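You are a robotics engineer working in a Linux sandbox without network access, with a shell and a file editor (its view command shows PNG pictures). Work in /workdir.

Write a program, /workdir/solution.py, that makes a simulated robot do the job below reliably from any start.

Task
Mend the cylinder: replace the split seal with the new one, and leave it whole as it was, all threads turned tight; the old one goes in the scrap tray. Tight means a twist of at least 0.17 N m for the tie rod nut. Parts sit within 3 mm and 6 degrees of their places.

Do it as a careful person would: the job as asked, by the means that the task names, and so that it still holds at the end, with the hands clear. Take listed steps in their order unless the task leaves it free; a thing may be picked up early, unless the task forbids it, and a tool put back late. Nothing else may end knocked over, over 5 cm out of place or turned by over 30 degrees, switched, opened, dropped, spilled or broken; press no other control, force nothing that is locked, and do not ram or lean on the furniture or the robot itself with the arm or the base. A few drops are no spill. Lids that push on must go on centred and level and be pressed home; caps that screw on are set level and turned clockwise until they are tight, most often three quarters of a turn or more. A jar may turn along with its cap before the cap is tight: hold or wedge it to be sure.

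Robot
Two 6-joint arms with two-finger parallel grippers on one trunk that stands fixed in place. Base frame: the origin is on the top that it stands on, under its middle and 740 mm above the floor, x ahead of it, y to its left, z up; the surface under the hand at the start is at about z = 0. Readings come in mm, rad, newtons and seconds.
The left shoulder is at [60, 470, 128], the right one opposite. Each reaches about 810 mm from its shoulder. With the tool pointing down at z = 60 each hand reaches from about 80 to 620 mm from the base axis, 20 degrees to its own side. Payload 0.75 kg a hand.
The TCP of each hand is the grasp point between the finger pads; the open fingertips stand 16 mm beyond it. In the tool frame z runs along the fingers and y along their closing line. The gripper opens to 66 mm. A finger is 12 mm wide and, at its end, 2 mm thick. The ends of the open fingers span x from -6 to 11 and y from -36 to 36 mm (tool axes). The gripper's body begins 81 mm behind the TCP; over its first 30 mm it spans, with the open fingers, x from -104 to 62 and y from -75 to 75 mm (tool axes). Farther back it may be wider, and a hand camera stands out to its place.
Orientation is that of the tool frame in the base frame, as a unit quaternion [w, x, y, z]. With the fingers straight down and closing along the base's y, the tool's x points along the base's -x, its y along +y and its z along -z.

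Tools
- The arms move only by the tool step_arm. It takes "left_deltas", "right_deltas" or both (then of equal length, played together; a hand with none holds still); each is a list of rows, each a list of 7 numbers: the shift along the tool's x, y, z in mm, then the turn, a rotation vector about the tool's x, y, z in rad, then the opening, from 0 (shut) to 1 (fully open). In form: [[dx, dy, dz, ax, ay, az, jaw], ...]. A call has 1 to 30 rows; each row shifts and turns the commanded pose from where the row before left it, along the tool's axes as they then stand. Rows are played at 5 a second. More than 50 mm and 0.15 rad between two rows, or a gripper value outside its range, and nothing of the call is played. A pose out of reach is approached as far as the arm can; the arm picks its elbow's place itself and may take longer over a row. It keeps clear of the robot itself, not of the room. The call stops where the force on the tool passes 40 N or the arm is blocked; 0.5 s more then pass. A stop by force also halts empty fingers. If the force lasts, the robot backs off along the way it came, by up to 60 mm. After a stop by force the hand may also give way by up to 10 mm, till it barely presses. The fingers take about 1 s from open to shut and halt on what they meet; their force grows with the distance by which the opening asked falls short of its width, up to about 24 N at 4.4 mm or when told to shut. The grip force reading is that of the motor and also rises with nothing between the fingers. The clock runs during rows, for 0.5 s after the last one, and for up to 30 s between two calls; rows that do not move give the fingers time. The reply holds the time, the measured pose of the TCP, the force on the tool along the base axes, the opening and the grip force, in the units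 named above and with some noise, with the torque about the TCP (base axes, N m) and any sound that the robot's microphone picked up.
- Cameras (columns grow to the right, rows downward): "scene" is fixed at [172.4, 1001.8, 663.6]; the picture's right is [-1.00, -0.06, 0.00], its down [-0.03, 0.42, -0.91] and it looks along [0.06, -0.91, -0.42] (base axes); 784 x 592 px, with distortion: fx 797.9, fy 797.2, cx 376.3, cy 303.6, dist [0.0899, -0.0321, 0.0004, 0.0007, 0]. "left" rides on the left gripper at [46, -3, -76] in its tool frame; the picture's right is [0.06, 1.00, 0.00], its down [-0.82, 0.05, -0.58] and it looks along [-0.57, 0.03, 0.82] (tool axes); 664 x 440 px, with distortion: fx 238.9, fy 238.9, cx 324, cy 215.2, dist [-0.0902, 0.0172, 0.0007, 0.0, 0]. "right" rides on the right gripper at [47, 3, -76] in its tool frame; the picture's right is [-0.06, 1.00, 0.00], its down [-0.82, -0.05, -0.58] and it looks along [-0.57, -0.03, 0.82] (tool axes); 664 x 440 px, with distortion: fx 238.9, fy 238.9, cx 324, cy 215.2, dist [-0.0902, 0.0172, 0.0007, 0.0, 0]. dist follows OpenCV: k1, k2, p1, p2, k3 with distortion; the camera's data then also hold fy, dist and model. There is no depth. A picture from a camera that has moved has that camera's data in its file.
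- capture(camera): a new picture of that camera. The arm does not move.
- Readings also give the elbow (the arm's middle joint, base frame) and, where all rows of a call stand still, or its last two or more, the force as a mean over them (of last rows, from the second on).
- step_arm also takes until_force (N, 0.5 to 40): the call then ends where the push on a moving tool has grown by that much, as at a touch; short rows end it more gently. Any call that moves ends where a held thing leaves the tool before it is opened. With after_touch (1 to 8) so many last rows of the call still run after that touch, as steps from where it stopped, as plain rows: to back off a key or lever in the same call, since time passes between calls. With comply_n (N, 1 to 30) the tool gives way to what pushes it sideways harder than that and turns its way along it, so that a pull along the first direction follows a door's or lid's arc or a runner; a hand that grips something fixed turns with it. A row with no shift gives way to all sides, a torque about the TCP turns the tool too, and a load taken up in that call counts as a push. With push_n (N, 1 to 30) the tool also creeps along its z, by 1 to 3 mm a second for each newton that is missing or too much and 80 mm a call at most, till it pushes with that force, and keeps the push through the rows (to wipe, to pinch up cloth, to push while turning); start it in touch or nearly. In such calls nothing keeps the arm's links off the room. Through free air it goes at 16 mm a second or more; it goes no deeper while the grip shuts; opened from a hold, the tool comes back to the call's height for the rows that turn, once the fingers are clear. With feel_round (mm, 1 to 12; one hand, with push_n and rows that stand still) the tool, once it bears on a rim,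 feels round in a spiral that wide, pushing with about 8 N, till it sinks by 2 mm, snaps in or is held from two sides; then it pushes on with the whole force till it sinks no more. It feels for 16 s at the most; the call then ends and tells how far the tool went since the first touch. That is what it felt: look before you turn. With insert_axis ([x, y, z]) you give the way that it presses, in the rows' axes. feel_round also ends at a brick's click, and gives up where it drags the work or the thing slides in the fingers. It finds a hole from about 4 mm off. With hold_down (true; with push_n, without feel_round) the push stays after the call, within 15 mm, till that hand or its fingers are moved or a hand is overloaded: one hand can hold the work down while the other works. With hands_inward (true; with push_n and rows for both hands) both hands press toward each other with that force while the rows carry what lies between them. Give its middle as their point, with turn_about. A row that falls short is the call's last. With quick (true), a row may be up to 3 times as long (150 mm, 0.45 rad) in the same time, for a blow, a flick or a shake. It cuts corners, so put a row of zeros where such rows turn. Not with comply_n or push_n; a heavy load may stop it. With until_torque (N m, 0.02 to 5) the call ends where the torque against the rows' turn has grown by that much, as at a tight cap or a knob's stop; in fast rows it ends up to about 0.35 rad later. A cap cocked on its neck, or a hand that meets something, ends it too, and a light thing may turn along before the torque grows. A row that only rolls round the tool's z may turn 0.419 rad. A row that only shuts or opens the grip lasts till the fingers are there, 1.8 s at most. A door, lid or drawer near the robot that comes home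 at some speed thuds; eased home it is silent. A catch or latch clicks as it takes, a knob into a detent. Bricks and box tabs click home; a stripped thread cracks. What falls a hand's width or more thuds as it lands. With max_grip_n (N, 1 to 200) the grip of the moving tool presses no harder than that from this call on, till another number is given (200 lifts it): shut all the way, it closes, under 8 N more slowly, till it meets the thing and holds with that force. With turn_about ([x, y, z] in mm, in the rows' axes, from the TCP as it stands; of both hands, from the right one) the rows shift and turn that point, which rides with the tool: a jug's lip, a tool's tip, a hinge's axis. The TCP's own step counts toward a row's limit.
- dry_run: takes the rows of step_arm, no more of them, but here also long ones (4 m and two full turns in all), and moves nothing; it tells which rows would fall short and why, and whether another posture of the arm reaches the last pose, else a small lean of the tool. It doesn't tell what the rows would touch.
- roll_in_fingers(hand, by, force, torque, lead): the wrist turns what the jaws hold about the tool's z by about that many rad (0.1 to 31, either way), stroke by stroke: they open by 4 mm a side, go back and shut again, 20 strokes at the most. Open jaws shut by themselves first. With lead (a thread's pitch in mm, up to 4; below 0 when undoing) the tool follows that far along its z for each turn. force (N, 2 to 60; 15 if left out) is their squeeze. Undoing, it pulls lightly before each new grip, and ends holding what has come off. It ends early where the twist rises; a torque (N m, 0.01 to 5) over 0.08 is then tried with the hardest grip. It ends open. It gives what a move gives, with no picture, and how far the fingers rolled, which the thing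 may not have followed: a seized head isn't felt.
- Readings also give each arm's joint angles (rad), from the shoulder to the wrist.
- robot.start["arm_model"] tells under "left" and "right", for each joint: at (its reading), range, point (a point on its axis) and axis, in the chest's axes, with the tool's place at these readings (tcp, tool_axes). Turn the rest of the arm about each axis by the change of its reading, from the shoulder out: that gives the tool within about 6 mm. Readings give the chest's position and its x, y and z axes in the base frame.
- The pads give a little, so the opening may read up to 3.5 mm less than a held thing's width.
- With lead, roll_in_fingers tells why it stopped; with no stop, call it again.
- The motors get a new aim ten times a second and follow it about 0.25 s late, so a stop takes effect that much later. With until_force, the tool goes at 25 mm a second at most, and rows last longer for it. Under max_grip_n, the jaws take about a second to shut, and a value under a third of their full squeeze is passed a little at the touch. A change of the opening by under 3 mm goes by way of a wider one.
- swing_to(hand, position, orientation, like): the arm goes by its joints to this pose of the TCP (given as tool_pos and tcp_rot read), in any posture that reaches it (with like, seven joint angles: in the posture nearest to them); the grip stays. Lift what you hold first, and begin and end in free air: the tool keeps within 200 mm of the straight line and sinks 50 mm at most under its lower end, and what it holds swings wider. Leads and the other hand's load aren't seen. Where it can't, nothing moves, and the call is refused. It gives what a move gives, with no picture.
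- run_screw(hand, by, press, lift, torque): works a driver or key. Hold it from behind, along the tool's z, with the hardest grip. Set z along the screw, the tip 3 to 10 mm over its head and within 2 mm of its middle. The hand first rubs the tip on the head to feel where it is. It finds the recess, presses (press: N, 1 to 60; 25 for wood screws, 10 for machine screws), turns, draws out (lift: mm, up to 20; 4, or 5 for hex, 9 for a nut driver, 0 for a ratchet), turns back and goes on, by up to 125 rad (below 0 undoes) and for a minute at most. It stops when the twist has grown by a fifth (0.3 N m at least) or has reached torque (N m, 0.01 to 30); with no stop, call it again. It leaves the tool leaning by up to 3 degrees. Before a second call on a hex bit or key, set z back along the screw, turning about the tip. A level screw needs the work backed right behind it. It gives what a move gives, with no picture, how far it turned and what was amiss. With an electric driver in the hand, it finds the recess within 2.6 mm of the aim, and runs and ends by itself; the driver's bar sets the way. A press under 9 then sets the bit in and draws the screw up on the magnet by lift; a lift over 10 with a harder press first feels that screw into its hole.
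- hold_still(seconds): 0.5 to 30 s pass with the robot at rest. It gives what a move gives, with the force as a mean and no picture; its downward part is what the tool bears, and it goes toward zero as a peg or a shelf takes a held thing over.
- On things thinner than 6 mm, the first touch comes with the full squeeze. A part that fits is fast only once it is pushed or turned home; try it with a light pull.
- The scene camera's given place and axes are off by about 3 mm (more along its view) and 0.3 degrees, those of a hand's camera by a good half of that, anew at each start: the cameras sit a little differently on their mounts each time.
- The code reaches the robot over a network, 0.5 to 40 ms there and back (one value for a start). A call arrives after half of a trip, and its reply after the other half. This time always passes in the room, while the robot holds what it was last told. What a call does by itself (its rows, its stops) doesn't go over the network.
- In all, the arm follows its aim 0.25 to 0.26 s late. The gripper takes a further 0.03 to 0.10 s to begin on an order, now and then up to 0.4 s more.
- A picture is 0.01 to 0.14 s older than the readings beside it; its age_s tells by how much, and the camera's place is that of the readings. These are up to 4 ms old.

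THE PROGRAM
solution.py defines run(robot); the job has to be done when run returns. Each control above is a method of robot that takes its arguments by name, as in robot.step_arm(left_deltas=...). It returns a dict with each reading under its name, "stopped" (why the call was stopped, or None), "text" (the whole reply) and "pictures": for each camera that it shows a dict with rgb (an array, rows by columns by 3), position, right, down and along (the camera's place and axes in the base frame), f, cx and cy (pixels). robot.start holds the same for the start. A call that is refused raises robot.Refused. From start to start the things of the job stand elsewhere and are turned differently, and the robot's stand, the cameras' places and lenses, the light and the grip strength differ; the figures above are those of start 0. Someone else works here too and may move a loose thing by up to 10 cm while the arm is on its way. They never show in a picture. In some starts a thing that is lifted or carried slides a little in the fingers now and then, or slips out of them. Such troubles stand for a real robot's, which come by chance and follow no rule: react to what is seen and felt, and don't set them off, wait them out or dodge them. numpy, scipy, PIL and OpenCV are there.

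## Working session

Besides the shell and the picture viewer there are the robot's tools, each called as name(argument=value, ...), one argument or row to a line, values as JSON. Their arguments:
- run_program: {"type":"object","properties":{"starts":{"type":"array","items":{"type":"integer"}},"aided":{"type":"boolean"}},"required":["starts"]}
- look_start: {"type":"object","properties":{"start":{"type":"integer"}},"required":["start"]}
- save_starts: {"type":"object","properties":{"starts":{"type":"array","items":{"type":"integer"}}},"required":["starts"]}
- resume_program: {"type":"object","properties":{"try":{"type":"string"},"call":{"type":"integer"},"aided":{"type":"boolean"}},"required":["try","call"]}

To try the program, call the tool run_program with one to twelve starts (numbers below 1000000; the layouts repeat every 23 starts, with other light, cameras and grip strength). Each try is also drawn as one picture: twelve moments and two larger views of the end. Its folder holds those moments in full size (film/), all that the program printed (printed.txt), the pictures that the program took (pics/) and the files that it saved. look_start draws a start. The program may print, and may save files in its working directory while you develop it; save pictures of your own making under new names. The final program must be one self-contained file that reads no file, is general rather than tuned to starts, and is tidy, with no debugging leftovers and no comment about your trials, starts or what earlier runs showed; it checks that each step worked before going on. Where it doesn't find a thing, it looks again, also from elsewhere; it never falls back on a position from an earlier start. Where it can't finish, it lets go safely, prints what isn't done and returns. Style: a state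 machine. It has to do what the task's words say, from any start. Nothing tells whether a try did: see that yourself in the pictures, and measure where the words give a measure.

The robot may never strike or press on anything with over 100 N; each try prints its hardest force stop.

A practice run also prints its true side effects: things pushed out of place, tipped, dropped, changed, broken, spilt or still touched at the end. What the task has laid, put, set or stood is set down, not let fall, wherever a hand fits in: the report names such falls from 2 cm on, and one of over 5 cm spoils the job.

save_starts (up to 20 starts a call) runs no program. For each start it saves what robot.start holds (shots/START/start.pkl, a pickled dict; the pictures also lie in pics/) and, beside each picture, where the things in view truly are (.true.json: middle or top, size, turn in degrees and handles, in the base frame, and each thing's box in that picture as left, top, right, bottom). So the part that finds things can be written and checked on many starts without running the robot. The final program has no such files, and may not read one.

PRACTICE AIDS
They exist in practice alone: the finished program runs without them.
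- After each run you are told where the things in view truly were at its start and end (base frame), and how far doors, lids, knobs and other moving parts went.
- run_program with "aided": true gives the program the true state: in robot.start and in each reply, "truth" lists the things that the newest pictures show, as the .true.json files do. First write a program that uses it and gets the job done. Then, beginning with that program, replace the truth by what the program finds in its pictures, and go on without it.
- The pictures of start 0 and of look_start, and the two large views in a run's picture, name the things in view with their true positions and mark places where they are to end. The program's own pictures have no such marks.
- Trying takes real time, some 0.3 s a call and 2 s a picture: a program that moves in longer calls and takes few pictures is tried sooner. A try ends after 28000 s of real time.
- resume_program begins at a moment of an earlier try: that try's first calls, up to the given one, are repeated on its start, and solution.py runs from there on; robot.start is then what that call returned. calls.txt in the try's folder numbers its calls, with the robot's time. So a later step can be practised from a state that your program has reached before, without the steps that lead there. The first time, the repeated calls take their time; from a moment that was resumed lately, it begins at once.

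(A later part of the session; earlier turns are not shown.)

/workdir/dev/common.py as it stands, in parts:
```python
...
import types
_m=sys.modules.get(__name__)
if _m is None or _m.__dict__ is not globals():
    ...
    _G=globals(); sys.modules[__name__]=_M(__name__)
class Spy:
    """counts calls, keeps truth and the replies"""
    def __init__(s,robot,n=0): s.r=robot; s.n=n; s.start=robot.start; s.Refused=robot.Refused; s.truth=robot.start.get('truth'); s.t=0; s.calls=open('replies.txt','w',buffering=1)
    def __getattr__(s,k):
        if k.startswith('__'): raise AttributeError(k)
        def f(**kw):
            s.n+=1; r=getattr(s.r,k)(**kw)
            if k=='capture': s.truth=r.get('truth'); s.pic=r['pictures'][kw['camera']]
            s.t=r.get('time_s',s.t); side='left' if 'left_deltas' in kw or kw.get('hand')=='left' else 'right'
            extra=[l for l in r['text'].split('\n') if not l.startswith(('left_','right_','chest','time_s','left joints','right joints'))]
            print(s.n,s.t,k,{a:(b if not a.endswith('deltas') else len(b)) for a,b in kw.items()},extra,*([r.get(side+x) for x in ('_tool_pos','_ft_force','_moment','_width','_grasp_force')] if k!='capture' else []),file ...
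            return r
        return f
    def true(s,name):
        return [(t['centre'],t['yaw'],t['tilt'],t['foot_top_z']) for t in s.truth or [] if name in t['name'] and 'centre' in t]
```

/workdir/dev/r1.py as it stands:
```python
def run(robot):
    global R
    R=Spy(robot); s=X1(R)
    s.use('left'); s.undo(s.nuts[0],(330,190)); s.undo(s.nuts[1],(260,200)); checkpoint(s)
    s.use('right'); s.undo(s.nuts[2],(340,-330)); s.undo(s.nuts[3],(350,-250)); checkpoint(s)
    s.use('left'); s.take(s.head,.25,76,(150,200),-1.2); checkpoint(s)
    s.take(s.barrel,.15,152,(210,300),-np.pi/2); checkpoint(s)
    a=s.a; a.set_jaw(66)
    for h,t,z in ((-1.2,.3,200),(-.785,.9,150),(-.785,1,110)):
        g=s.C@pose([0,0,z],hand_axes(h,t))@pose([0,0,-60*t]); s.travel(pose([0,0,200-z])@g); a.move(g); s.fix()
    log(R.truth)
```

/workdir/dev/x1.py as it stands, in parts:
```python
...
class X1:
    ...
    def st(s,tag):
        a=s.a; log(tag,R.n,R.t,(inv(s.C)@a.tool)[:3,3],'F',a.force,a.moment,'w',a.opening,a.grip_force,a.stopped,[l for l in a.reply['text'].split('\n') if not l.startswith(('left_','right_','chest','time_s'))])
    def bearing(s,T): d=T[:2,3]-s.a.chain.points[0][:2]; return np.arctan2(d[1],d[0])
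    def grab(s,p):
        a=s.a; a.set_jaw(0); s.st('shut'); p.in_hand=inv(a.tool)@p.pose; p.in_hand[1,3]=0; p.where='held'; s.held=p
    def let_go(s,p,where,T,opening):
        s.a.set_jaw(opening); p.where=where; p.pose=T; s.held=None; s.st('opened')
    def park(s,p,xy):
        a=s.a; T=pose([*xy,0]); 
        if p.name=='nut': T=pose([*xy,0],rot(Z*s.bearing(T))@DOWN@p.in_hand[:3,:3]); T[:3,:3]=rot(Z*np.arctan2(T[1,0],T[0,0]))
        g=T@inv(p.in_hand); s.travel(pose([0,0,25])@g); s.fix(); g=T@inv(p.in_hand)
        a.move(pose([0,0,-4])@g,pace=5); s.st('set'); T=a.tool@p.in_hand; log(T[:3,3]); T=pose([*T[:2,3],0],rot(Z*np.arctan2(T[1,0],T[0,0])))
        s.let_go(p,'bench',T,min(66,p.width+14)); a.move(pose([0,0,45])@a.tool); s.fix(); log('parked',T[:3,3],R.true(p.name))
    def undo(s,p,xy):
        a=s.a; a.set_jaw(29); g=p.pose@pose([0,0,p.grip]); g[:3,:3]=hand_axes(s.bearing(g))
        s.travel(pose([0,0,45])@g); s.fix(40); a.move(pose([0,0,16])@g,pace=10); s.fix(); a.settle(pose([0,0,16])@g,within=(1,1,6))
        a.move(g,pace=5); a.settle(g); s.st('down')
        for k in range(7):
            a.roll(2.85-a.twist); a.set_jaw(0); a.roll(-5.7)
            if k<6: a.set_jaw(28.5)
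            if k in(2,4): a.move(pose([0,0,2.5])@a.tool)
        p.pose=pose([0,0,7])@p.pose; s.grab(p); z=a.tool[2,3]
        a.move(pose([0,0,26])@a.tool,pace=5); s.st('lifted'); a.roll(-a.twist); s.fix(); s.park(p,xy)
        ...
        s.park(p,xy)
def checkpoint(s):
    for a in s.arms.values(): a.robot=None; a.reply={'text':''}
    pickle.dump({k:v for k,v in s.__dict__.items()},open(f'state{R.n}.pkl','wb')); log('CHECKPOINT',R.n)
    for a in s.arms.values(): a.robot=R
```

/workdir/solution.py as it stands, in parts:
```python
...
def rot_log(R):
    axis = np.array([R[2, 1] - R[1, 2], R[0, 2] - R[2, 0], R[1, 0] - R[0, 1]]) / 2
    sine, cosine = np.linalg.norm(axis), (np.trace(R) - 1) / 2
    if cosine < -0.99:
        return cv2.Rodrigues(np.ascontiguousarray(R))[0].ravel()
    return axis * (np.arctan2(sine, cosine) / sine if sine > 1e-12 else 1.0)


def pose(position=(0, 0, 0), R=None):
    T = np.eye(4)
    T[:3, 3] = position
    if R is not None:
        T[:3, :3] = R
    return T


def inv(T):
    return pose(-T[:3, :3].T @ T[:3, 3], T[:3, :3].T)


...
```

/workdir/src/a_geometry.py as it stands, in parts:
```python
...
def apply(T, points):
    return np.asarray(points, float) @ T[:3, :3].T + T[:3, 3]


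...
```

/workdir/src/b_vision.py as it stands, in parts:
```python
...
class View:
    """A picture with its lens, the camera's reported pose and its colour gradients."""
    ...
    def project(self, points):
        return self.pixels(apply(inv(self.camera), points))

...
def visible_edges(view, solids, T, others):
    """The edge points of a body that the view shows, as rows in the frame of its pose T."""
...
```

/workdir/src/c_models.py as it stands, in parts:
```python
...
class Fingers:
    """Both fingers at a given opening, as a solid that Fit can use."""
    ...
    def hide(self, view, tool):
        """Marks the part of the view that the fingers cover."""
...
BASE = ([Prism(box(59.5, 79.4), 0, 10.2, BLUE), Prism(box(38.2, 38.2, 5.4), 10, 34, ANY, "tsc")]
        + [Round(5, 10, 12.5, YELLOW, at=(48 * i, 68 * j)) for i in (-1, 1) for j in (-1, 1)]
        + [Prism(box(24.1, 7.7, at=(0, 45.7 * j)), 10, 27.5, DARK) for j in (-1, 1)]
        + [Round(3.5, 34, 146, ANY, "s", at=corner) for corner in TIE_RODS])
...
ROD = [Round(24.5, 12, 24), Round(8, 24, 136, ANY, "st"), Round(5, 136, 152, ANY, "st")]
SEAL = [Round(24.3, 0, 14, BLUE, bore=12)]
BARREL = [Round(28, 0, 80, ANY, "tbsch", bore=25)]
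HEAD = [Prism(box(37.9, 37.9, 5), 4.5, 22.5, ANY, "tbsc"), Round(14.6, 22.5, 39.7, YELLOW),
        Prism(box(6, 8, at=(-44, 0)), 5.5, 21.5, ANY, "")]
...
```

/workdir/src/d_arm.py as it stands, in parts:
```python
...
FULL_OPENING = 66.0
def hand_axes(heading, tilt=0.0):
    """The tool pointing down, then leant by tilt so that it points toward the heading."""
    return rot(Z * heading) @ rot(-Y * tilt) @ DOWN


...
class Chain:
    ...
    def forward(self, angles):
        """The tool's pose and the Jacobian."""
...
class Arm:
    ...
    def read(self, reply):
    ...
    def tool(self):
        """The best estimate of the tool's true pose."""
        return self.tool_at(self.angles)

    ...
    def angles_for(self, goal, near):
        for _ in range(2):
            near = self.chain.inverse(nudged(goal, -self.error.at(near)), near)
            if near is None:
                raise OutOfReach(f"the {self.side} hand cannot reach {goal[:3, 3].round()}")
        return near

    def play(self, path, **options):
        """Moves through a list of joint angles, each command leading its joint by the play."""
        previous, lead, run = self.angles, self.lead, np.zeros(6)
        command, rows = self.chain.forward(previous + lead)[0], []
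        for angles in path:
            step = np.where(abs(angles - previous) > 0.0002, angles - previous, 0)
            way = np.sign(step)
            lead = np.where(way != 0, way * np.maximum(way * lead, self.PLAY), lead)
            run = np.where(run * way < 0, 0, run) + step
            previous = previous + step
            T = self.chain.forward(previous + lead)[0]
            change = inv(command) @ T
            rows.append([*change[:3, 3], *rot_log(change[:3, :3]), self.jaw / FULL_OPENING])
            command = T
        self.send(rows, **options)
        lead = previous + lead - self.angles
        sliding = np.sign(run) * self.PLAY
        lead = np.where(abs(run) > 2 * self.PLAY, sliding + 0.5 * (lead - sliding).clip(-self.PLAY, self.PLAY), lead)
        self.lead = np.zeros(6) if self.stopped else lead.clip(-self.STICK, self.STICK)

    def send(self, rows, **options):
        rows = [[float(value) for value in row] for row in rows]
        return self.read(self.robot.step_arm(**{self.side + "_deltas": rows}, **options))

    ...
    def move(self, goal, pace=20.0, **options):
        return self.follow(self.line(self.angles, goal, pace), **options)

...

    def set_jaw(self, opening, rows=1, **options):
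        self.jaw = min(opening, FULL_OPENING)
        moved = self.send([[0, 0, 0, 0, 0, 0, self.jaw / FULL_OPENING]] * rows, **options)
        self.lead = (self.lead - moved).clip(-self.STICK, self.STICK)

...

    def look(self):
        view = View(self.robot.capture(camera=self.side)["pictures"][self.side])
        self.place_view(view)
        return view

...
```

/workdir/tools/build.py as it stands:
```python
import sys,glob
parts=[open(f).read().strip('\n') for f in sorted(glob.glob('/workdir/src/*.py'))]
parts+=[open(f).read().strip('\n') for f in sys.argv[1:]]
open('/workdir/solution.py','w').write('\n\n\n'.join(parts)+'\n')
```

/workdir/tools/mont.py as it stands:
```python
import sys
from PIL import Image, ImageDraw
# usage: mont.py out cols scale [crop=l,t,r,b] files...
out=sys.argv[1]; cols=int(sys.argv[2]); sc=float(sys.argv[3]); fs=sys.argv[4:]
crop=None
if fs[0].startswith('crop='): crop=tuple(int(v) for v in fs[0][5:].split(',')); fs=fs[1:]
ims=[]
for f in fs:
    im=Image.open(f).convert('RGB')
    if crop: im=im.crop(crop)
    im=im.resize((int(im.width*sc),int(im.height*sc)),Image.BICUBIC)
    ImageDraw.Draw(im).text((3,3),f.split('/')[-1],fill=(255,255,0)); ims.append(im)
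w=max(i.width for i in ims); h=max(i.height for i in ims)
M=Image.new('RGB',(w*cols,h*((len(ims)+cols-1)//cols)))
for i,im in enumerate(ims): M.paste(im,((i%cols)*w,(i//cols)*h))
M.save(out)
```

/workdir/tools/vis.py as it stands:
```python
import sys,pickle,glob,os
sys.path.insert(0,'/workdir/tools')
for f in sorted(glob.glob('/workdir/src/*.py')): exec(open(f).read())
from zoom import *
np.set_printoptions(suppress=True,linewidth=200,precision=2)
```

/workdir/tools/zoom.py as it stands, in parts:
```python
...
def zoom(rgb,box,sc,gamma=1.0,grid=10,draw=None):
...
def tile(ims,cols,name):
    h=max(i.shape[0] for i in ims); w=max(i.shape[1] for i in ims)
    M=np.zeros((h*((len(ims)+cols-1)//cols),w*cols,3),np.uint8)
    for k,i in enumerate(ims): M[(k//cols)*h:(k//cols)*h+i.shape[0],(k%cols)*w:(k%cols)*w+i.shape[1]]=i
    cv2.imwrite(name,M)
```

View /workdir/v/m.png

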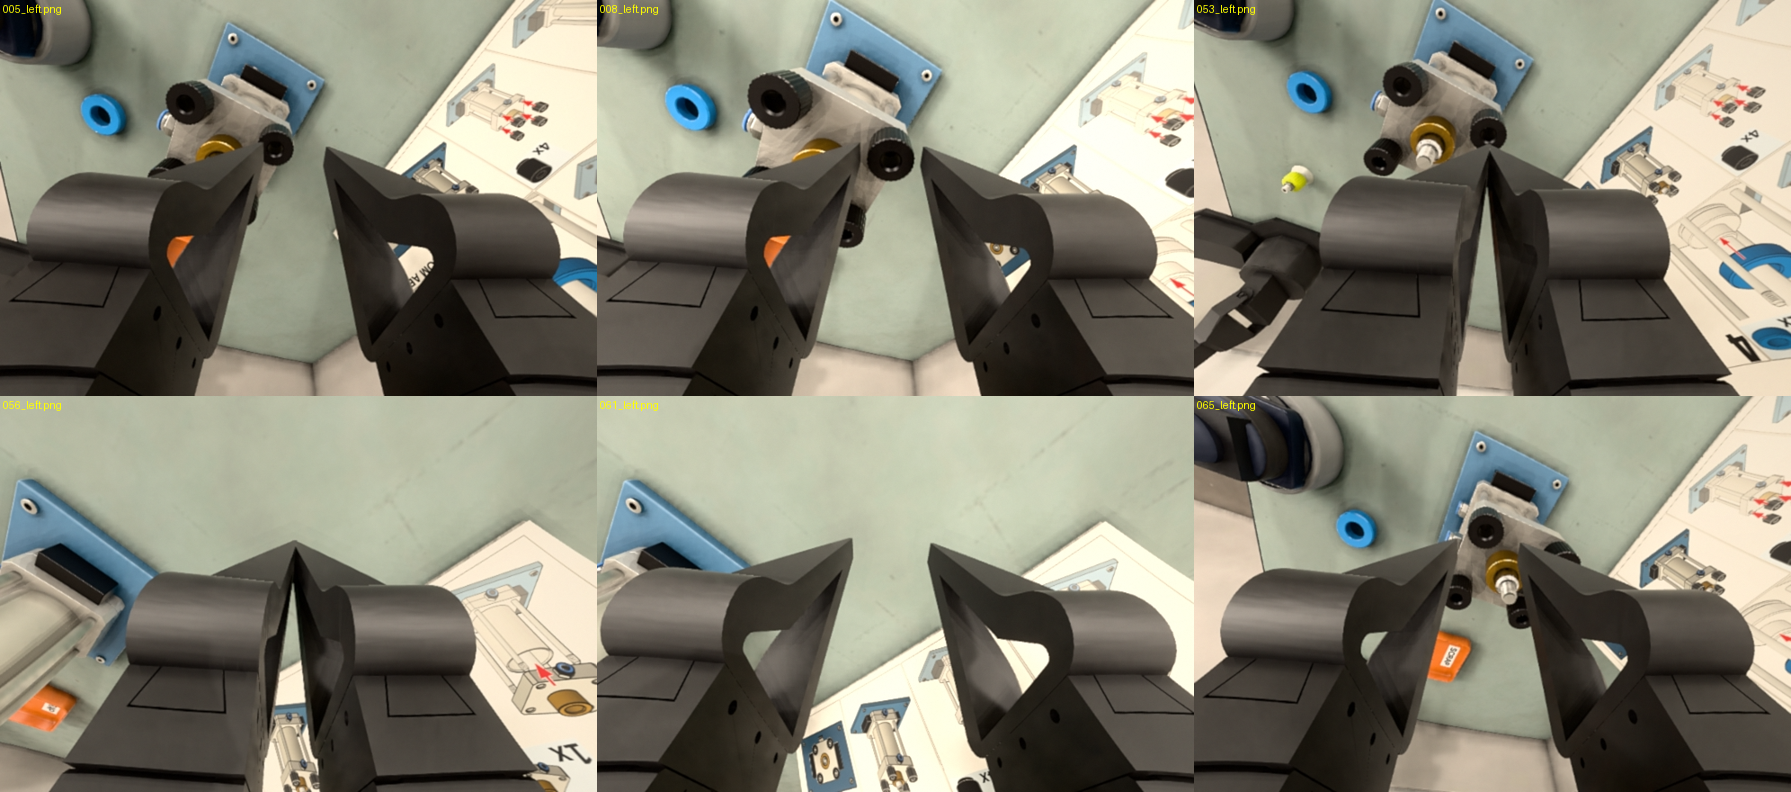

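```bash
cd /workdir && head -12 runs/008_start3/calls.txt; tail -2 runs/008_start3/calls.txt; sed -n 8,38p runs/008_start3/replies.txt | sed 's/\["left joints[^]]*\]"\]//' | cut -c1-200
```

```text
1 3.9 s step_arm
2 5.0 s step_arm
3 8.4 s step_arm
4 8.4 s capture
5 10.9 s step_arm
6 10.9 s capture
7 12.5 s step_arm
8 13.7 s step_arm
9 15.8 s step_arm
10 16.8 s step_arm
11 20.3 s step_arm
12 21.3 s step_arm
92 180.7 s step_arm
93 180.7 s capture
8 13.7 step_arm {'left_deltas': 3} [] [263.9, 18.6, 160.6] [6.3, -12.5, 0.8] [-0.13, -0.01, -0.01] 28.9 0.0
9 15.8 step_arm {'left_deltas': 8} [] [263.7, 20.1, 161.1] [2.2, -7.2, -0.8] [-0.03, 0.09, 0.05] 28.9 0.1
10 16.8 step_arm {'left_deltas': 1} [] [262.9, 20.0, 161.2] [2.1, -5.4, -1.7] [-0.1, 0.14, -0.04] 21.3 26.3
11 20.3 step_arm {'left_deltas': 15} [] [263.3, 20.0, 162.5] [5.0, -13.8, 3.1] [0.21, -0.01, -0.04] 21.7 26.1
12 21.3 step_arm {'left_deltas': 1} [] [263.1, 19.8, 162.6] [5.8, -9.9, 0.1] [0.16, 0.16, -0.02] 28.3 0.1
13 24.8 step_arm {'left_deltas': 15} [] [263.4, 19.9, 163.3] [0.8, -1.0, -3.2] [-0.24, -0.05, 0.01] 28.3 0.1
14 25.8 step_arm {'left_deltas': 1} [] [263.0, 19.6, 163.4] [4.9, -9.9, 0.4] [0.15, 0.34, 0.05] 21.1 25.8
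15 29.3 step_arm {'left_deltas': 15} [] [263.4, 19.7, 164.6] [0.6, -2.1, -0.5] [-0.05, -0.18, -0.03] 21.0 26.0
16 30.3 step_arm {'left_deltas': 1} [] [263.6, 19.9, 164.8] [1.4, -0.1, -3.6] [-0.29, -0.05, -0.03] 28.2 0.1
17 33.8 step_arm {'left_deltas': 15} [] [263.2, 20.8, 165.3] [0.3, 0.0, -2.1] [-0.03, 0.07, 0.02] 28.2 0.1
18 34.8 step_arm {'left_deltas': 1} [] [262.7, 20.3, 165.4] [3.1, -9.1, 0.9] [0.21, 0.25, 0.04] 21.4 26.2
19 38.3 step_arm {'left_deltas': 15} [] [263.3, 20.5, 166.3] [0.7, 1.1, -0.5] [-0.21, -0.21, 0.03] 21.4 26.2
20 39.2 step_arm {'left_deltas': 1} [] [262.8, 20.2, 166.5] [-2.4, 4.9, -6.0] [-0.26, -0.07, -0.02] 28.0 0.1
21 40.2 step_arm {'left_deltas': 2} [] [263.1, 20.7, 168.5] [1.8, -2.8, -5.8] [-0.14, -0.02, -0.01] 28.0 0.0
22 43.8 step_arm {'left_deltas': 15} [] [262.6, 20.5, 171.3] [1.4, -5.2, -2.0] [0.08, -0.03, -0.03] 28.0 0.0
23 44.7 step_arm {'left_deltas': 1} [] [262.4, 20.4, 171.5] [0.1, -0.6, -3.6] [-0.25, -0.04, 0.07] 21.5 26.0
24 48.2 step_arm {'left_deltas': 15} [] [263.4, 20.5, 172.5] [2.3, -3.8, -0.4] [-0.14, -0.3, -0.03] 20.8 26.4
25 49.2 step_arm {'left_deltas': 1} [] [263.2, 20.4, 172.8] [1.7, -3.6, -2.4] [-0.19, -0.05, 0.01] 28.3 0.0
26 52.8 step_arm {'left_deltas': 15} [] [262.8, 20.6, 173.8] [4.4, -8.6, 0.2] [0.17, 0.04, 0.02] 28.3 0.1
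27 53.8 step_arm {'left_deltas': 1} [] [262.5, 20.3, 173.8] [4.4, -9.9, 1.5] [0.18, 0.19, 0.02] 21.2 26.4
28 57.5 step_arm {'left_deltas': 15} [] [263.2, 20.7, 174.7] [4.8, -8.2, 0.7] [0.26, -0.08, -0.05] 21.2 26.2
29 58.5 step_arm {'left_deltas': 1} [] [262.8, 20.2, 174.8] [4.4, -11.7, 2.6] [0.28, 0.04, -0.02] 28.0 0.0
30 59.4 step_arm {'left_deltas': 2} [] [262.6, 20.8, 175.3] [-1.7, 3.7, -6.3] [-0.22, -0.18, -0.02] 28.0 0.0
31 63.0 step_arm {'left_deltas': 15} [] [263.6, 20.1, 179.5] [4.9, -12.6, 3.1] [0.25, 0.09, -0.02] 28.0 0.1
32 64.1 step_arm {'left_deltas': 1} [] [263.5, 20.2, 179.6] [0.8, -3.4, -1.8] [-0.26, -0.04, 0.02] 0.0 19.6
33 67.7 step_arm {'left_deltas': 15} [] [263.2, 20.5, 180.0] [-0.2, -0.3, -2.1] [0.14, 0.0, -0.03] 0.0 19.9
34 68.8 step_arm {'left_deltas': 1} [] [263.7, 19.9, 180.2] [3.5, -7.5, 2.2] [0.21, 0.15, -0.02] 29.0 0.0
35 72.3 step_arm {'left_deltas': 15} [] [262.8, 19.9, 181.0] [0.1, 0.6, -2.3] [-0.16, -0.01, -0.02] 29.0 0.3
36 73.5 step_arm {'left_deltas': 1} [] [262.8, 19.9, 181.2] [0.9, -3.8, -0.5] [0.0, 0.06, -0.03] 0.2 20.2
37 77.0 step_arm {'left_deltas': 15} [] [263.1, 19.8, 182.3] [2.0, -6.1, 1.6] [0.2, 0.14, -0.01] 0.2 20.1
38 77.8 step_arm {'left_deltas': 1} [] [263.2, 19.9, 182.3] [3.1, -6.8, 2.1] [0.19, 0.16, -0.03] 0.2 20.5
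```

```bash
cd /workdir && python3 - <<'E'
s=open('src/d_arm.py').read()
old=s[s.index("    def set_jaw("):s.index("    def look(self):")]
new='''    def relax(self, goal=None):
        """Takes the lead off the joints, so that they creep toward the goal or not at all."""
        angles = self.angles if goal is None else self.angles_for(goal, self.angles)
        self.send(self.rows([angles]))
        self.lead = angles - self.angles

    def set_jaw(self, opening, **options):
        self.jaw = min(opening, FULL_OPENING)
        self.lead = self.lead - self.send([[0, 0, 0, 0, 0, 0, self.jaw / FULL_OPENING]], **options)

    def roll(self, angle, step=0.41, **options):
        """Turns the last joint alone, clockwise for a positive angle. Tells how far it went."""
        count = int(abs(angle) / step) + 1
        moved = self.send([[0, 0, 0, 0, 0, angle / count, self.jaw / FULL_OPENING]] * count, **options)
        self.lead = np.r_[self.lead[:5] - moved[:5], np.sign(moved[5]) * self.PLAY[5]] * (not self.stopped)
        return abs(moved[5])

'''
s=s.replace(old,new)
old=s[s.index("    def play(self, path, **options):"):s.index("    def send(self, rows, **options):")]
new='''    def rows(self, commands):
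        """The rows that take the command through these joint angles."""
        poses = [self.chain.forward(angles)[0] for angles in (self.angles + self.lead, *commands)]
        changes = [inv(before) @ after for before, after in zip(poses, poses[1:])]
        return [[*T[:3, 3], *rot_log(T[:3, :3]), self.jaw / FULL_OPENING] for T in changes]

    def play(self, path, touching=False, **options):
        """Moves through a list of joint angles, each command leading its joint by the play.

        In free air, a joint that has slid some way shows anew where its friction lies."""
        previous, lead, run, commands = self.angles, self.lead, np.zeros(6), []
        for angles in path:
            step = np.where(abs(angles - previous) > 0.0002, angles - previous, 0)
            way = np.sign(step)
            lead = np.where(way != 0, way * np.maximum(way * lead, self.PLAY), lead)
            run = np.where(run * way < 0, 0, run) + step
            previous = previous + step
            commands.append(previous + lead)
        self.send(self.rows(commands), **options)
        lead, sliding = commands[-1] - self.angles, np.sign(run) * self.PLAY
        if not touching:
            blend = sliding + 0.5 * (lead - sliding).clip(-self.PLAY, self.PLAY)
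            lead = np.where(abs(run) > 2 * self.PLAY, blend, lead).clip(-self.STICK, self.STICK)
        self.lead = lead * (not self.stopped)

'''
s=s.replace(old,new)
open('src/d_arm.py','w').write(s)
s=open('dev/x1.py').read()
s=s.replace('''            a.roll(2.85-a.twist); a.set_jaw(0); a.roll(-5.7)
            if k<6: a.set_jaw(28.5)
            if k in(2,4): a.move(pose([0,0,2.5])@a.tool)
''','''            a.relax(pose(g[:3,3]+Z*min(7,1.13*k),hand_axes(np.arctan2(-a.tool[1,0],-a.tool[0,0]))))
            a.roll(2.85-a.twist); a.set_jaw(0); a.roll(-5.7); s.st('stroke')
            if k<6: a.set_jaw(28.5)
''')
s=s.replace("a=s.a; a.set_jaw(0); s.st('shut')","a=s.a; a.relax(); a.set_jaw(0); s.st('shut')")
s=s.replace("s.a.set_jaw(opening); p.where","s.a.relax(); s.a.set_jaw(opening); p.where")
s=s.replace("a.move(pose([0,0,-4])@g,pace=5)","a.move(pose([0,0,-4])@g,pace=5,touching=True)")
s=s.replace("('left_','right_','chest','time_s')","('left_','right_','chest','time_s','left joints','right joints')")
s=s.replace("def checkpoint(s):\n","def checkpoint(s):\n    register()\n")
s+='''def restore(robot,run,n):
    global R
    register(); R=Spy(robot,n); s=X1.__new__(X1); s.__dict__.update(pickle.load(open(f'/workdir/runs/{run}/state{n}.pkl','rb')))
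    for a in s.arms.values(): a.robot=R
    return s
'''
open('dev/x1.py','w').write(s)
s=open('dev/common.py').read()
old=s[s.index("_m=sys.modules"):s.index("class Spy")]
new='''def register():
    G=register.__globals__
    class M(types.ModuleType):
        def __getattr__(s,k):
            try: return G[k]
            except KeyError: raise AttributeError(k)
    sys.modules[G['__name__']]=M(G['__name__'])
'''
open('dev/common.py','w').write(s.replace(old,new))
E
python3 tools/build.py dev/common.py dev/x1.py dev/r1.py; cat > /tmp/t.py <<'E'
import runpy,pickle,os
os.chdir('/tmp')
g=runpy.run_path('/workdir/solution.py'); g['register'](); print(pickle.loads(pickle.dumps(g['Room']())))
E
python3 /tmp/t.py
```

```text
<<run_path>.Room object at 0x7f59a8a56210>
```

run_program(
  starts=[3],
  aided=true,
)

```text
start 3: the program ran to its end; ended at 470 s after 292 calls; force stops 0; side effects: none; picture: runs/009_start3/film.png
truly, at the start (base frame, mm): piston rod middle [243.0, 0.0, 98.0], turned -90.0 degrees; new seal middle [76.0, -81.0, 7.0], turned 63.0 degrees; cylinder barrel middle [243.0, 0.0, 74.0], turned -90.0 degrees; cylinder head middle [237.0, 0.0, 129.0], turned -90.0 degrees; tie rod nut middle [215.0, 28.0, 143.0], turned -90.0 degrees; tie rod nut middle [271.0, 28.0, 143.0], turned -90.0 degrees; tie rod nut middle [215.0, -28.0, 143.0], turned -90.0 degrees; tie rod nut middle [271.0, -28.0, 143.0], turned -90.0 degrees; scrap tray top [243.0, -290.0, 4.0], turned -90.0 degrees; scrap tray middle [243.0, -290.0, 11.0], turned -90.0 degrees; leaflet middle [537.0, 103.0, 133.0], turned -89.0 degrees; yellow-capped suction cup middle [68.0, -230.0, 22.0], turned -80.0 degrees
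truly, at the end (base frame, mm): piston rod middle [243.0, 0.0, 98.0], turned -90.0 degrees; new seal middle [76.0, -81.0, 7.0], turned 63.0 degrees; cylinder barrel middle [211.0, 299.0, 40.0], turned -91.0 degrees; cylinder head middle [146.0, 199.0, 20.0], turned -91.0 degrees; tie rod nut middle [333.0, 186.0, 11.0], turned -117.0 degrees; tie rod nut middle [344.0, -327.0, 11.0], turned 170.0 degrees; tie rod nut middle [352.0, -248.0, 11.0], turned -165.0 degrees; split seal middle [243.0, 1.0, 57.0], turned -90.0 degrees; scrap tray top [243.0, -290.0, 4.0], turned -90.0 degrees; scrap tray middle [243.0, -290.0, 11.0], turned -90.0 degrees; yellow-capped suction cup middle [68.0, -230.0, 22.0], turned -80.0 degrees; leaflet middle [537.0, 103.0, 133.0], turned -89.0 degrees
```

```bash
cd /workdir && cut -c1-200 runs/009_start3/log.txt | grep -v '^stroke\|^parked' | tail -75; grep -m8 '^stroke' runs/009_start3/log.txt; grep CHECK runs/009_start3/log.txt; python3 tools/mont.py v/m.png 3 0.9 $(ls runs/009_start3/pics/*left.png | tail -n 24 | sed -n '1p;3p;8p;10p;13p;14p;17p;19p;20p;22p;23p;24p')
```

```text
  held 0.79 254 [ 0.09  0.18 -0.14  0.8   0.3   0.29] [0.17 0.14 0.25 0.37 0.49 0.22]
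  fix 235 (0.69, 192) [-0.11 -0.12  0.04  0.01 -0.01  0.07] [  0.63  -1.25 157.67]
[[([237.0, 1.0, 133.0], -90.0, 0, [114.0, 153.0])]] [([243.0, 0.0, 98.0], -90.0, 0, [22.0, 174.0])] []
up 236 401.5 [  0.7   -1.81 169.59] F [-1.5  1.7 -8.9] [-0.25 -0.13  0.02] w 29.6 25.6 None []
  held 0.81 255 [ 0.04 -0.14  0.04 -0.3  -0.15  0.06] [0.17 0.14 0.25 0.38 0.49 0.22]
  fix 237 (0.72, 174) [-0.04  0.07  0.02  0.05  0.02  0.03] [  0.66  -1.74 169.62]
[[([237.0, 0.0, 145.0], -90.0, 0, [126.0, 165.0])]] [([243.0, 0.0, 98.0], -90.0, 0, [22.0, 174.0])] []
up 238 403.2 [  0.85  -1.88 176.89] F [-0.6 -0.9 -9.1] [-0.22 -0.12  0.03] w 29.6 26.3 None []
  held 0.78 255 [ 0.05  0.02 -0.23  0.19 -0.23 -0.01] [0.17 0.14 0.23 0.37 0.5  0.23]
  fix 239 (0.81, 167) [-0.03 -0.18  0.08 -0.01  0.04  0.02] [  0.82  -2.05 176.97]
[[([237.0, 0.0, 152.0], -90.0, 0, [133.0, 172.0])]] [([243.0, 0.0, 98.0], -90.0, 0, [22.0, 174.0])] []
up 240 405.0 [  0.35  -1.38 195.63] F [ 0.3  0.3 -9.1] [-0.33 -0.08 -0.01] w 29.6 25.8 None []
  held 0.85 254 [ 0.04 -0.18  0.38 -0.79 -0.09  0.09] [0.17 0.12 0.19 0.29 0.49 0.26]
  fix 241 (0.82, 168) [ 0.11  0.02 -0.05  0.04 -0.02  0.01] [  0.46  -1.36 195.58]
[[([237.0, 0.0, 171.0], -90.0, 1, [151.0, 191.0])]] [([243.0, 0.0, 98.0], -90.0, 0, [22.0, 174.0])] []
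up 242 406.6 [  0.31  -1.3  207.08] F [-4.9 12.5 -9.4] [-0.27 -0.13  0.02] w 29.6 26.3 None []
  held 0.85 254 [ 0.03 -0.02 -0.04  0.06 -0.11  0.09] [0.17 0.12 0.19 0.28 0.49 0.26]
  fix 243 (0.8, 178) [ 0.13 -0.17 -0.03 -0.05 -0.03 -0.01] [  0.43  -1.47 207.05]
[[([236.0, 0.0, 183.0], -90.0, 1, [163.0, 203.0])]] [([243.0, 0.0, 98.0], -90.0, 0, [22.0, 174.0])] []
up 244 408.6 [  0.31  -0.9  231.34] F [ -5.6  14.7 -10.4] [-0.29 -0.02  0.05] w 29.6 25.6 None []
  held 0.87 255 [ 0.02  0.06 -0.07  0.2  -0.12 -0.05] [0.16 0.11 0.19 0.27 0.48 0.24]
  fix 245 (0.74, 191) [-0.06 -0.01  0.01  0.04  0.05  0.01] [  0.25  -0.92 231.34]
[[([236.0, 1.0, 207.0], -90.0, 1, [187.0, 227.0])]] [([243.0, 0.0, 98.0], -90.0, 0, [22.0, 174.0])] [([243.0, 0.0, 57.0], -90.0, 0, [50.0, 64.0])]
travel 173.9101853492998 0 10 6
  held 0.92 255 [ 0.04 -0.04 -0.11 -0.79 -0.34 -0.18] [0.15 0.1  0.18 0.33 0.46 0.2 ]
  fix 247 (0.69, 526) [ 0.43  1.64 -1.32  0.23  0.04 -0.04] [-92.25 198.68  69.43]
set 248 415.9 [-91.53 197.66  43.33] F [-4.2  6.6 12.4] [ 0.27 -0.18  0.04] w 29.7 25.8 None []
[150.3  199.03  -0.68]
opened 250 417.6 [-91.42 197.45  43.72] F [-0.9 -1.3 -6. ] [-0.26 -0.14 -0.03] w 43.6 0.1 None []
  fix 252 (0.75, 557) [-0.04  0.45 -0.01  0.01  0.02 -0.07] [-88.11 197.03  93.7 ]
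CHECKPOINT 252
travel 0 0 11 0
  fix 255 (0.76, 631) [ 0.36 -0.18 -0.06  0.1   0.08 -0.12] [  1.03  -0.25 202.5 ]
  fix 257 (0.67, 723) [ 0.39 -0.23 -0.03  0.11 -0.03 -0.02] [  1.45  -4.01 133.69]
  fix 261 (0.64, 761) [-0.14 -0.26  0.2   0.28  0.02 -0.05] [ -0.11  -2.3  107.  ]
shut 263 433.0 [  0.03  -2.39 107.17] F [ 0.4 -0.1  0.3] [-0.17  0.07  0.02] w 55.3 25.6 None []
up 264 434.1 [  0.41  -1.7  112.98] F [-1.4  2.3 -7.8] [-0.31 -0.05  0.02] w 55.3 26.4 None []
  held 0.69 236 [ 0.64  0.66 -0.6   0.54 -0.04 -0.  ] [0.2  0.27 0.23 0.18 0.18 0.06]
  fix 265 (0.65, 526) [-0.04  0.02 -0.02 -0.04 -0.04 -0.01] [  0.37  -1.68 112.96]
[[([243.0, 1.0, 80.0], -90.0, 0, [40.0, 120.0])]] [([243.0, 0.0, 98.0], -90.0, 0, [22.0, 174.0])] [([243.0, 0.0, 57.0], -90.0, 0, [50.0, 64.0])]
up 266 435.7 [  0.61  -2.19 122.13] F [ 3.5 -9.8 -2.6] [0.26 0.12 0.01] w 55.3 26.3 None []
  held 0.7 236 [-0.    0.1  -0.01  0.04 -0.04 -0.  ] [0.21 0.28 0.22 0.19 0.2  0.06]
  fix 267 (0.65, 500) [-0.13 -0.06 -0.1   0.04  0.03  0.03] [  0.48  -2.25 122.04]
[[([243.0, 0.0, 89.0], -90.0, 0, [49.0, 129.0])]] [([243.0, 0.0, 98.0], -90.0, 0, [22.0, 174.0])] [([243.0, 0.0, 57.0], -90.0, 0, [50.0, 64.0])]
up 268 437.3 [  0.78  -1.54 131.96] F [ 1.  -1.6 -6.8] [-0.13 -0.05  0.03] w 55.3 25.3 None []
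  held 0.68 236 [-0.05  0.11  0.03  0.05  0.03  0.  ] [0.22 0.28 0.21 0.19 0.21 0.06]
  fix 269 (0.71, 449) [-0.03 -0.17 -0.15  0.02 -0.02 -0.02] [  0.75  -1.7  131.82]
[[([244.0, 1.0, 99.0], -90.0, 0, [58.0, 139.0])]] [([243.0, 0.0, 98.0], -90.0, 0, [22.0, 174.0])] [([243.0, 1.0, 57.0], -90.0, 0, [50.0, 64.0])]
up 270 439.1 [  0.12  -2.42 147.2 ] F [ 0.6  0.4 -7.1] [-0.28 -0.02  0.03] w 55.3 25.2 None []
  held 0.65 234 [-0.08  0.63 -0.22  0.97  0.12  0.  ] [0.24 0.25 0.19 0.17 0.22 0.06]
  fix 271 (0.76, 395) [-0.11 -0.14 -0.01  0.04 -0.   -0.02] [  0.    -2.56 147.2 ]
[[([243.0, 0.0, 114.0], -90.0, 0, [74.0, 155.0])]] [([243.0, 0.0, 98.0], -90.0, 0, [22.0, 174.0])] [([243.0, 1.0, 57.0], -90.0, 0, [50.0, 64.0])]
up 272 443.0 [  0.85  -1.44 214.25] F [-6.5 16.5 -8.2] [-0.23 -0.18  0.  ] w 55.3 25.9 None []
  held 0.69 232 [ 0.11 -1.04  1.51 -1.05 -0.14  0.  ] [0.15 0.18 0.19 0.13 0.18 0.06]
  fix 273 (0.74, 290) [-0.14 -0.11 -0.02  0.03  0.01 -0.  ] [  0.72  -1.55 214.23]
[[([244.0, 1.0, 181.0], -90.0, 0, [141.0, 222.0])]] [([243.0, 0.0, 98.0], -90.0, 0, [22.0, 174.0])] [([243.0, 1.0, 57.0], -90.0, 0, [50.0, 64.0])]
up 274 445.8 [ -0.01  -2.19 260.72] F [ -7.4  17.  -13. ] [-0.27 -0.09  0.02] w 55.3 25.8 None []
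  held 0.65 231 [ 0.01 -0.11 -0.04 -0.06  0.05 -0.  ] [0.15 0.17 0.24 0.12 0.17 0.06]
  fix 275 (0.74, 244) [ 0.09 -0.18 -0.06  0.04  0.01  0.02] [  0.07  -2.38 260.66]
[[([243.0, 0.0, 228.0], -90.0, 0, [188.0, 268.0])]] [([243.0, 0.0, 98.0], -90.0, 0, [22.0, 174.0])] [([243.0, 1.0, 57.0], -90.0, 0, [50.0, 64.0])]
travel 127.52198329669852 0 15 2
  held 0.62 231 [ 0.    0.05 -0.19 -0.02 -0.18 -0.  ] [0.21 0.24 0.23 0.17 0.23 0.06]
  fix 277 (0.75, 448) [-0.05  0.22  0.01 -0.02 -0.09 -0.02] [-33.63 297.32  95.97]
set 278 452.9 [-32.33 296.85  72.77] F [-2.   3.4 19.6] [ 0.43  0.18 -0.03] w 55.3 26.0 None []
[210.56 298.22   0.04]
opened 280 454.6 [-32.11 297.99  72.82] F [ 2.1 -0.3 -3.7] [-0.12 -0.1   0.01] w 66.0 0.1 None []
  fix 282 (0.73, 444) [-0.14 -0.01 -0.07 -0.05 -0.03 -0.02] [-31.75 299.04 120.67]
CHECKPOINT 282
travel 0 0 12 0
  fix 286 (0.79, 511) [-0.37 -0.27 -0.49  0.08 -0.12 -0.19] [ -2.56   4.16 211.02]
travel 0 0 10 0
  fix 289 (0.63, 350) [ 1.02  0.34  0.56  0.09 -0.42  0.09] [-28.68  31.14 183.05]
travel 0 0 2 0
  fix 292 (0.61, 535) [ 1.32 -0.23  0.27 -0.11 -0.32  0.1 ] [-36.38  34.21 142.94]
[{'name': 'piston rod', 'centre': [243.0, 0.0, 98.0], 'size': [49.0, 49.0, 152.0], 'yaw': -90.0, 'tilt': 0, 'foot_top_z': [22.0, 174.0]}, {'name': 'new seal', 'centre': [76.0, -81.0, 7.0], 'size': [49
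stroke 13 21.1 [ 27.67  28.46 161.  ] F [-0.4  1.8  0.1] [-0.06  0.04 -0.01] w 20.9 25.7 None []
stroke 18 30.5 [ 27.52  28.63 163.36] F [ 1.2 -1.3  1.8] [ 0.02  0.   -0.05] w 21.1 26.1 None []
stroke 23 39.9 [ 27.52  28.49 164.86] F [-3.8  8.7 -0.2] [-0.34 -0.09 -0.03] w 21.3 26.1 None []
stroke 28 49.2 [ 27.33  28.08 165.81] F [-2.3  2.   0.1] [-0.01  0.13  0.01] w 21.0 25.9 None []
stroke 33 58.7 [ 27.35  28.48 167.77] F [ 2.5 -7.2 10.5] [ 0.1   0.03 -0.01] w 20.9 25.6 None []
stroke 38 68.5 [ 27.46  28.07 169.92] F [ 2.  -5.3  4.5] [ 0.3   0.16 -0.06] w 21.2 25.3 None []
stroke 43 77.8 [ 27.64  28.54 170.14] F [-4.2  9.4  0.5] [-0.25 -0.15 -0.03] w 20.9 26.2 None []
stroke 65 111.5 [-28.64  27.5  158.64] F [ 0.4 -0.6 -0.2] [ 0.11  0.23 -0.02] w 21.2 26.1 None []
CHECKPOINT 107
CHECKPOINT 218
CHECKPOINT 252
CHECKPOINT 282
```

View /workdir/v/m.png

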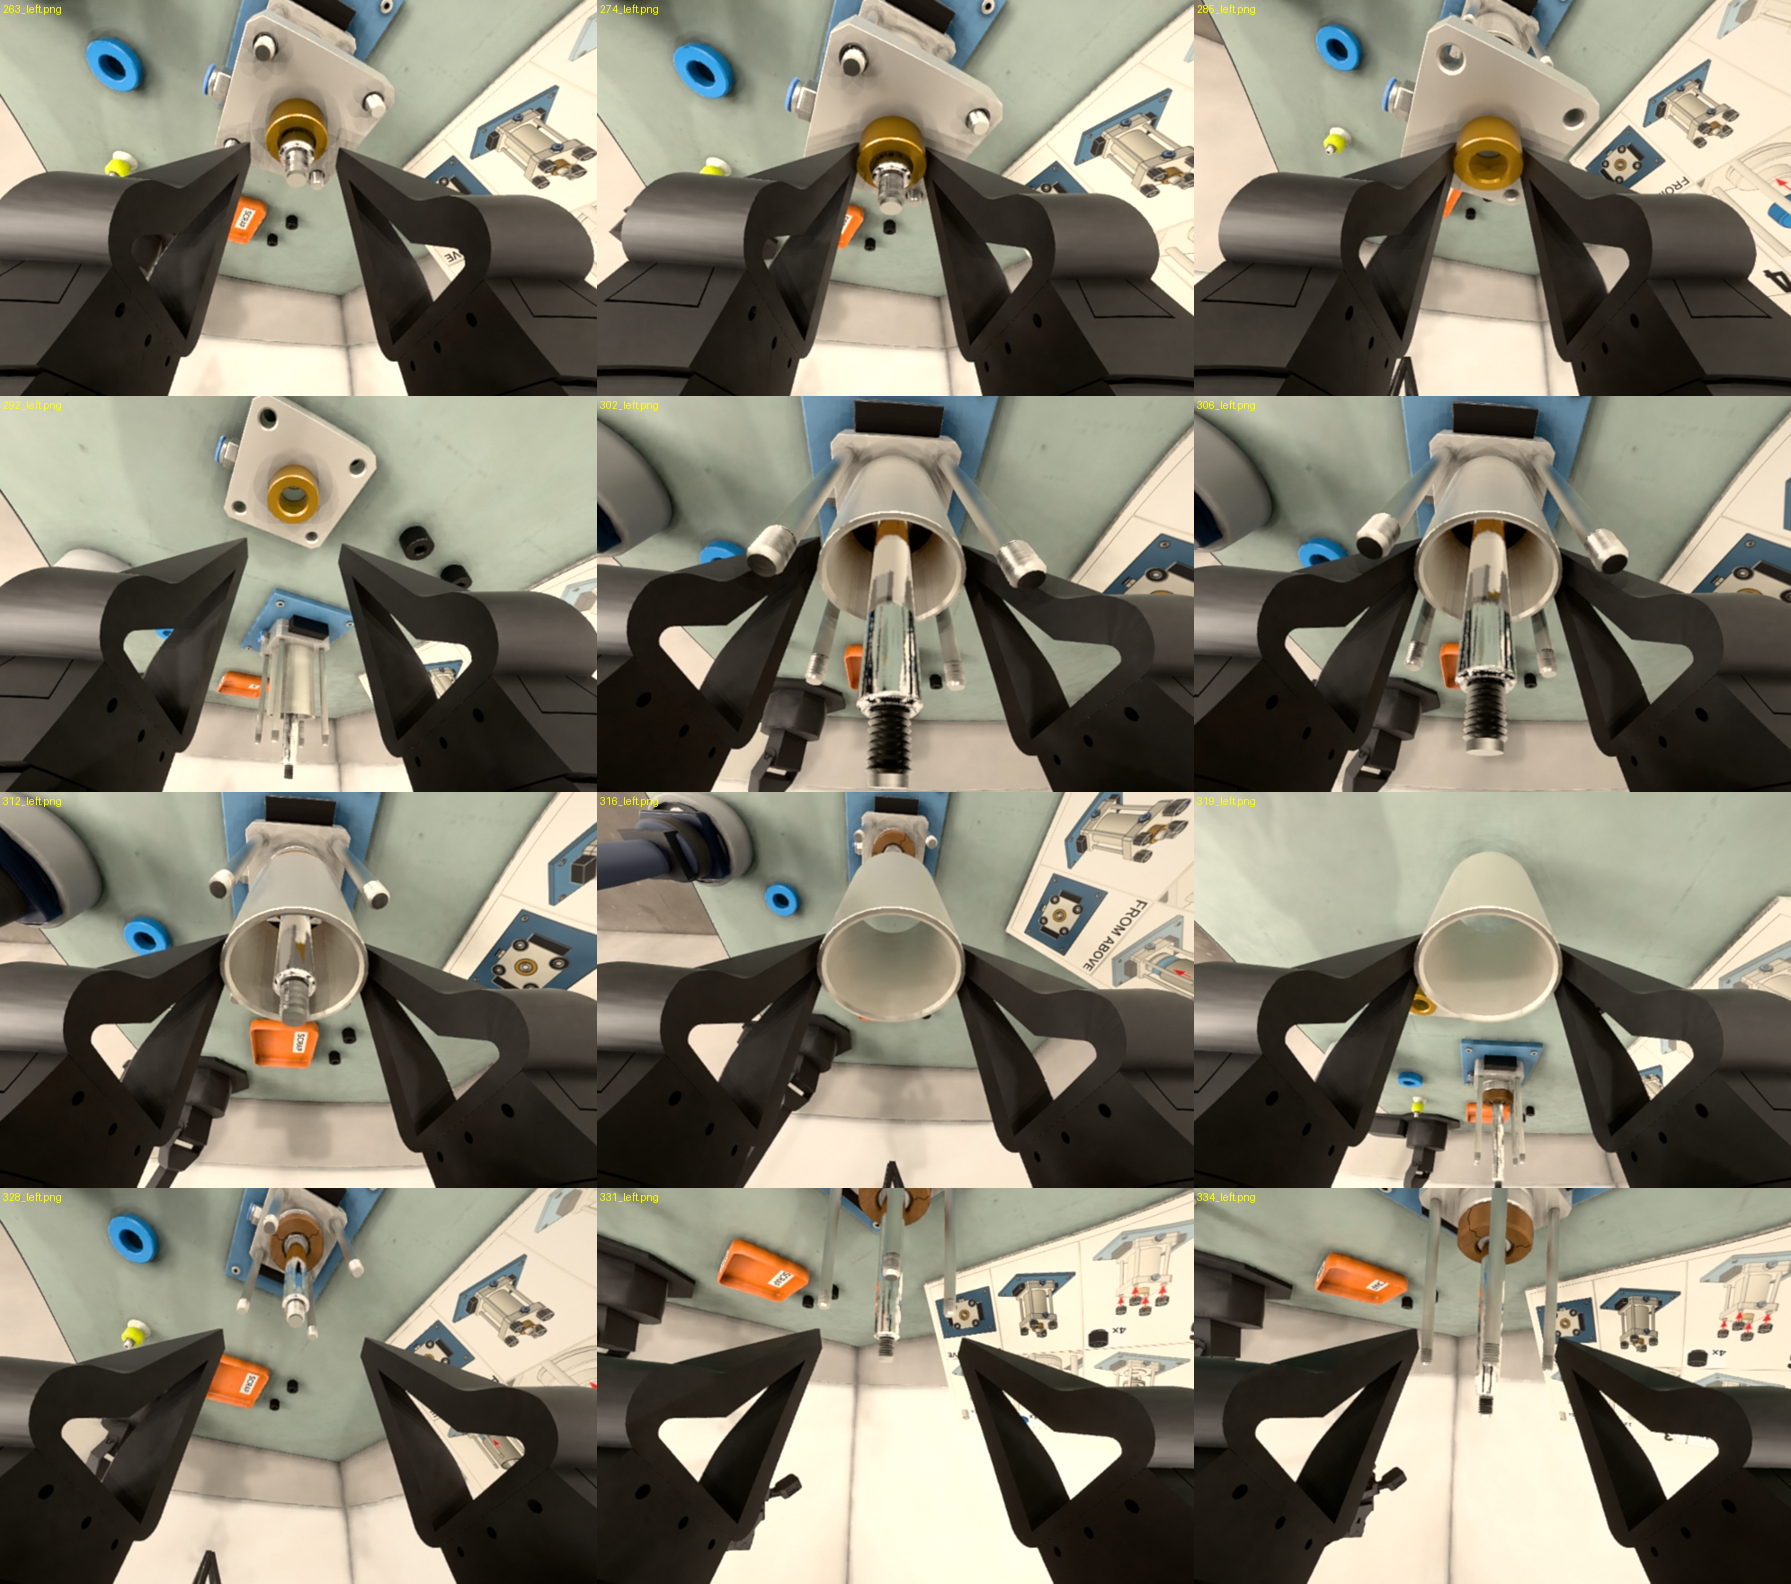

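```bash
cd /workdir && cat tools/zoom.py; cat tools/bundle.py | head -60
```

```text
import cv2, numpy as np
def zoom(rgb,box,sc,gamma=1.0,grid=10,draw=None):
    l,t,r,b=box
    im=(255*(rgb[t:b,l:r]/255.)**gamma).astype(np.uint8)
    im=cv2.resize(im,None,fx=sc,fy=sc,interpolation=cv2.INTER_CUBIC)[:,:,::-1].copy()
    f=lambda u,v:(int(round(((u-l)+.5)*sc-.5)),int(round(((v-t)+.5)*sc-.5)))
    if grid:
        for u in range((l//grid+1)*grid,r,grid):
            cv2.line(im,f(u,t),f(u,t+1.5),(0,255,255),1)
            if u%(2*grid)==0: cv2.putText(im,str(u),(f(u,t)[0]-12,22),0,.4,(0,255,255))
            for v in range((t//grid+1)*grid,b,grid): cv2.circle(im,f(u,v),1,(0,255,255),-1)
        for v in range((t//grid+1)*grid,b,grid):
            if v%(2*grid)==0: cv2.putText(im,str(v),(0,f(l,v)[1]+4),0,.4,(0,255,255))
    for pts,col in (draw or []):
        for u,v in pts:
            if np.isfinite(u+v) and abs(u)<5000 and abs(v)<5000: cv2.circle(im,f(u,v),1,col,-1)
    return im
def tile(ims,cols,name):
    h=max(i.shape[0] for i in ims); w=max(i.shape[1] for i in ims)
    M=np.zeros((h*((len(ims)+cols-1)//cols),w*cols,3),np.uint8)
    for k,i in enumerate(ims): M[(k//cols)*h:(k//cols)*h+i.shape[0],(k%cols)*w:(k%cols)*w+i.shape[1]]=i
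    cv2.imwrite(name,M)
from vis import *
def bundle(data,model,D,free,reaches=(6,5,4,3,2,2),others=lambda d:[],spread=(10,10,10,.05,.05,.05)):
    """data: [view,pose,...]"""
    D=dict(D)
    for reach in reaches:
        n=len(free); H=np.eye(n)*.05; g=np.zeros(n); keep=[]; S=model(D); Sp=[model({**D,k:D[k]+1e-3}) for k in free]; sup=[]
        for d in data:
            v,T=d[:2]; eye=apply(inv(T),v.camera[:3,3]); sp=np.linalg.norm(eye)*3/v.focal[0]
            rows=np.vstack([s.outline(eye,sp) for s in S]); pts=apply(T,rows[:,:3]); pc=apply(inv(v.camera),pts)
            ok=(pc[:,2]>15)&v.shows(v.pixels(pc))&~covered(v.camera[:3,3],pts,[(S,T),*others(d)])
            r=rows[ok]; here,nn,dist,w=match_edges(v,r,T,reach)
            Jp=(pixel_jacobian(v,r,T,here)*nn[...,None]).sum(1); Js=np.zeros((len(r),n))
            for j,s2 in enumerate(Sp):
                r2=np.vstack([s.outline(eye,sp) for s in s2])
                if len(r2)==len(rows):
                    Js[:,j]=((v.project(apply(T,r2[ok,:3]))-here)*nn).sum(1)/1e-3
            Js[abs(Js)>50]=0
            w=w/(1+(dist/(reach*.35))**2)**1.5; sup.append(np.mean(abs(dist)<1))
            A=(Jp.T*w)@Jp+np.diag(np.array(spread,float)**-2); B=(Jp.T*w)@Js; Ai=np.linalg.inv(A); gp=Jp.T@(w*dist)
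            H+=(Js.T*w)@Js-B.T@Ai@B; g+=Js.T@(w*dist)-B.T@Ai@gp; keep.append((Ai,B,gp))
        ds=np.linalg.solve(H,g)
        for k,x in zip(free,ds): D[k]+=x
        for d,(Ai,B,gp) in zip(data,keep): d[1]=nudged(d[1],Ai@(gp-B@ds))
    print({k:round(float(D[k]),2) for k in free},np.array(sup))
    return D
```

```bash
cd /workdir && cat > tools/ov.py <<'E'
from vis import *
def load(run,n):
    pic,cam,tool,op,C,parts=pickle.load(open(f'/workdir/runs/{run}/view{n}.pkl','rb'))
    v=View(pic); v.camera=cam; Fingers(op).hide(v,tool); return v,tool,C,parts
def draw(v,bodies,box,sc,gamma=1):
    d=[(v.project(apply(T,visible_edges(v,S,T,[b for b in bodies if b[0] is not S])[:,:3])),c) for (S,T),c in zip(bodies,[(0,0,255),(0,255,0),(255,0,255),(255,255,0)]*3)]
    return zoom(v.rgb,box,sc,gamma,0,d)
E
cat > /tmp/a.py <<'E'
import sys; sys.path.insert(0,'/workdir/tools')
from ov import *
ims=[]
for n,box in ((286,(230,0,430,200)),(292,(230,0,430,260)),(261,(150,0,500,440)),(245,(200,0,470,240))):
    v,tool,C,parts=load('009_start3',n); P={p[0]:p for p in parts}
    b=[(BASE,C),(ROD,C@pose([0,0,22])),(SEAL,C@pose([0,0,50]))]
    if n==261: b.append((BARREL,P['barrel'][2]))
    if n==245: b.append((HEAD,P['head'][2]))
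    ims.append(draw(v,b,box,min(900/(box[2]-box[0]),860/(box[3]-box[1]))))
tile(ims,2,'/workdir/v/m.png')
E
python3 /tmp/a.py
```

```text
(no output)
```

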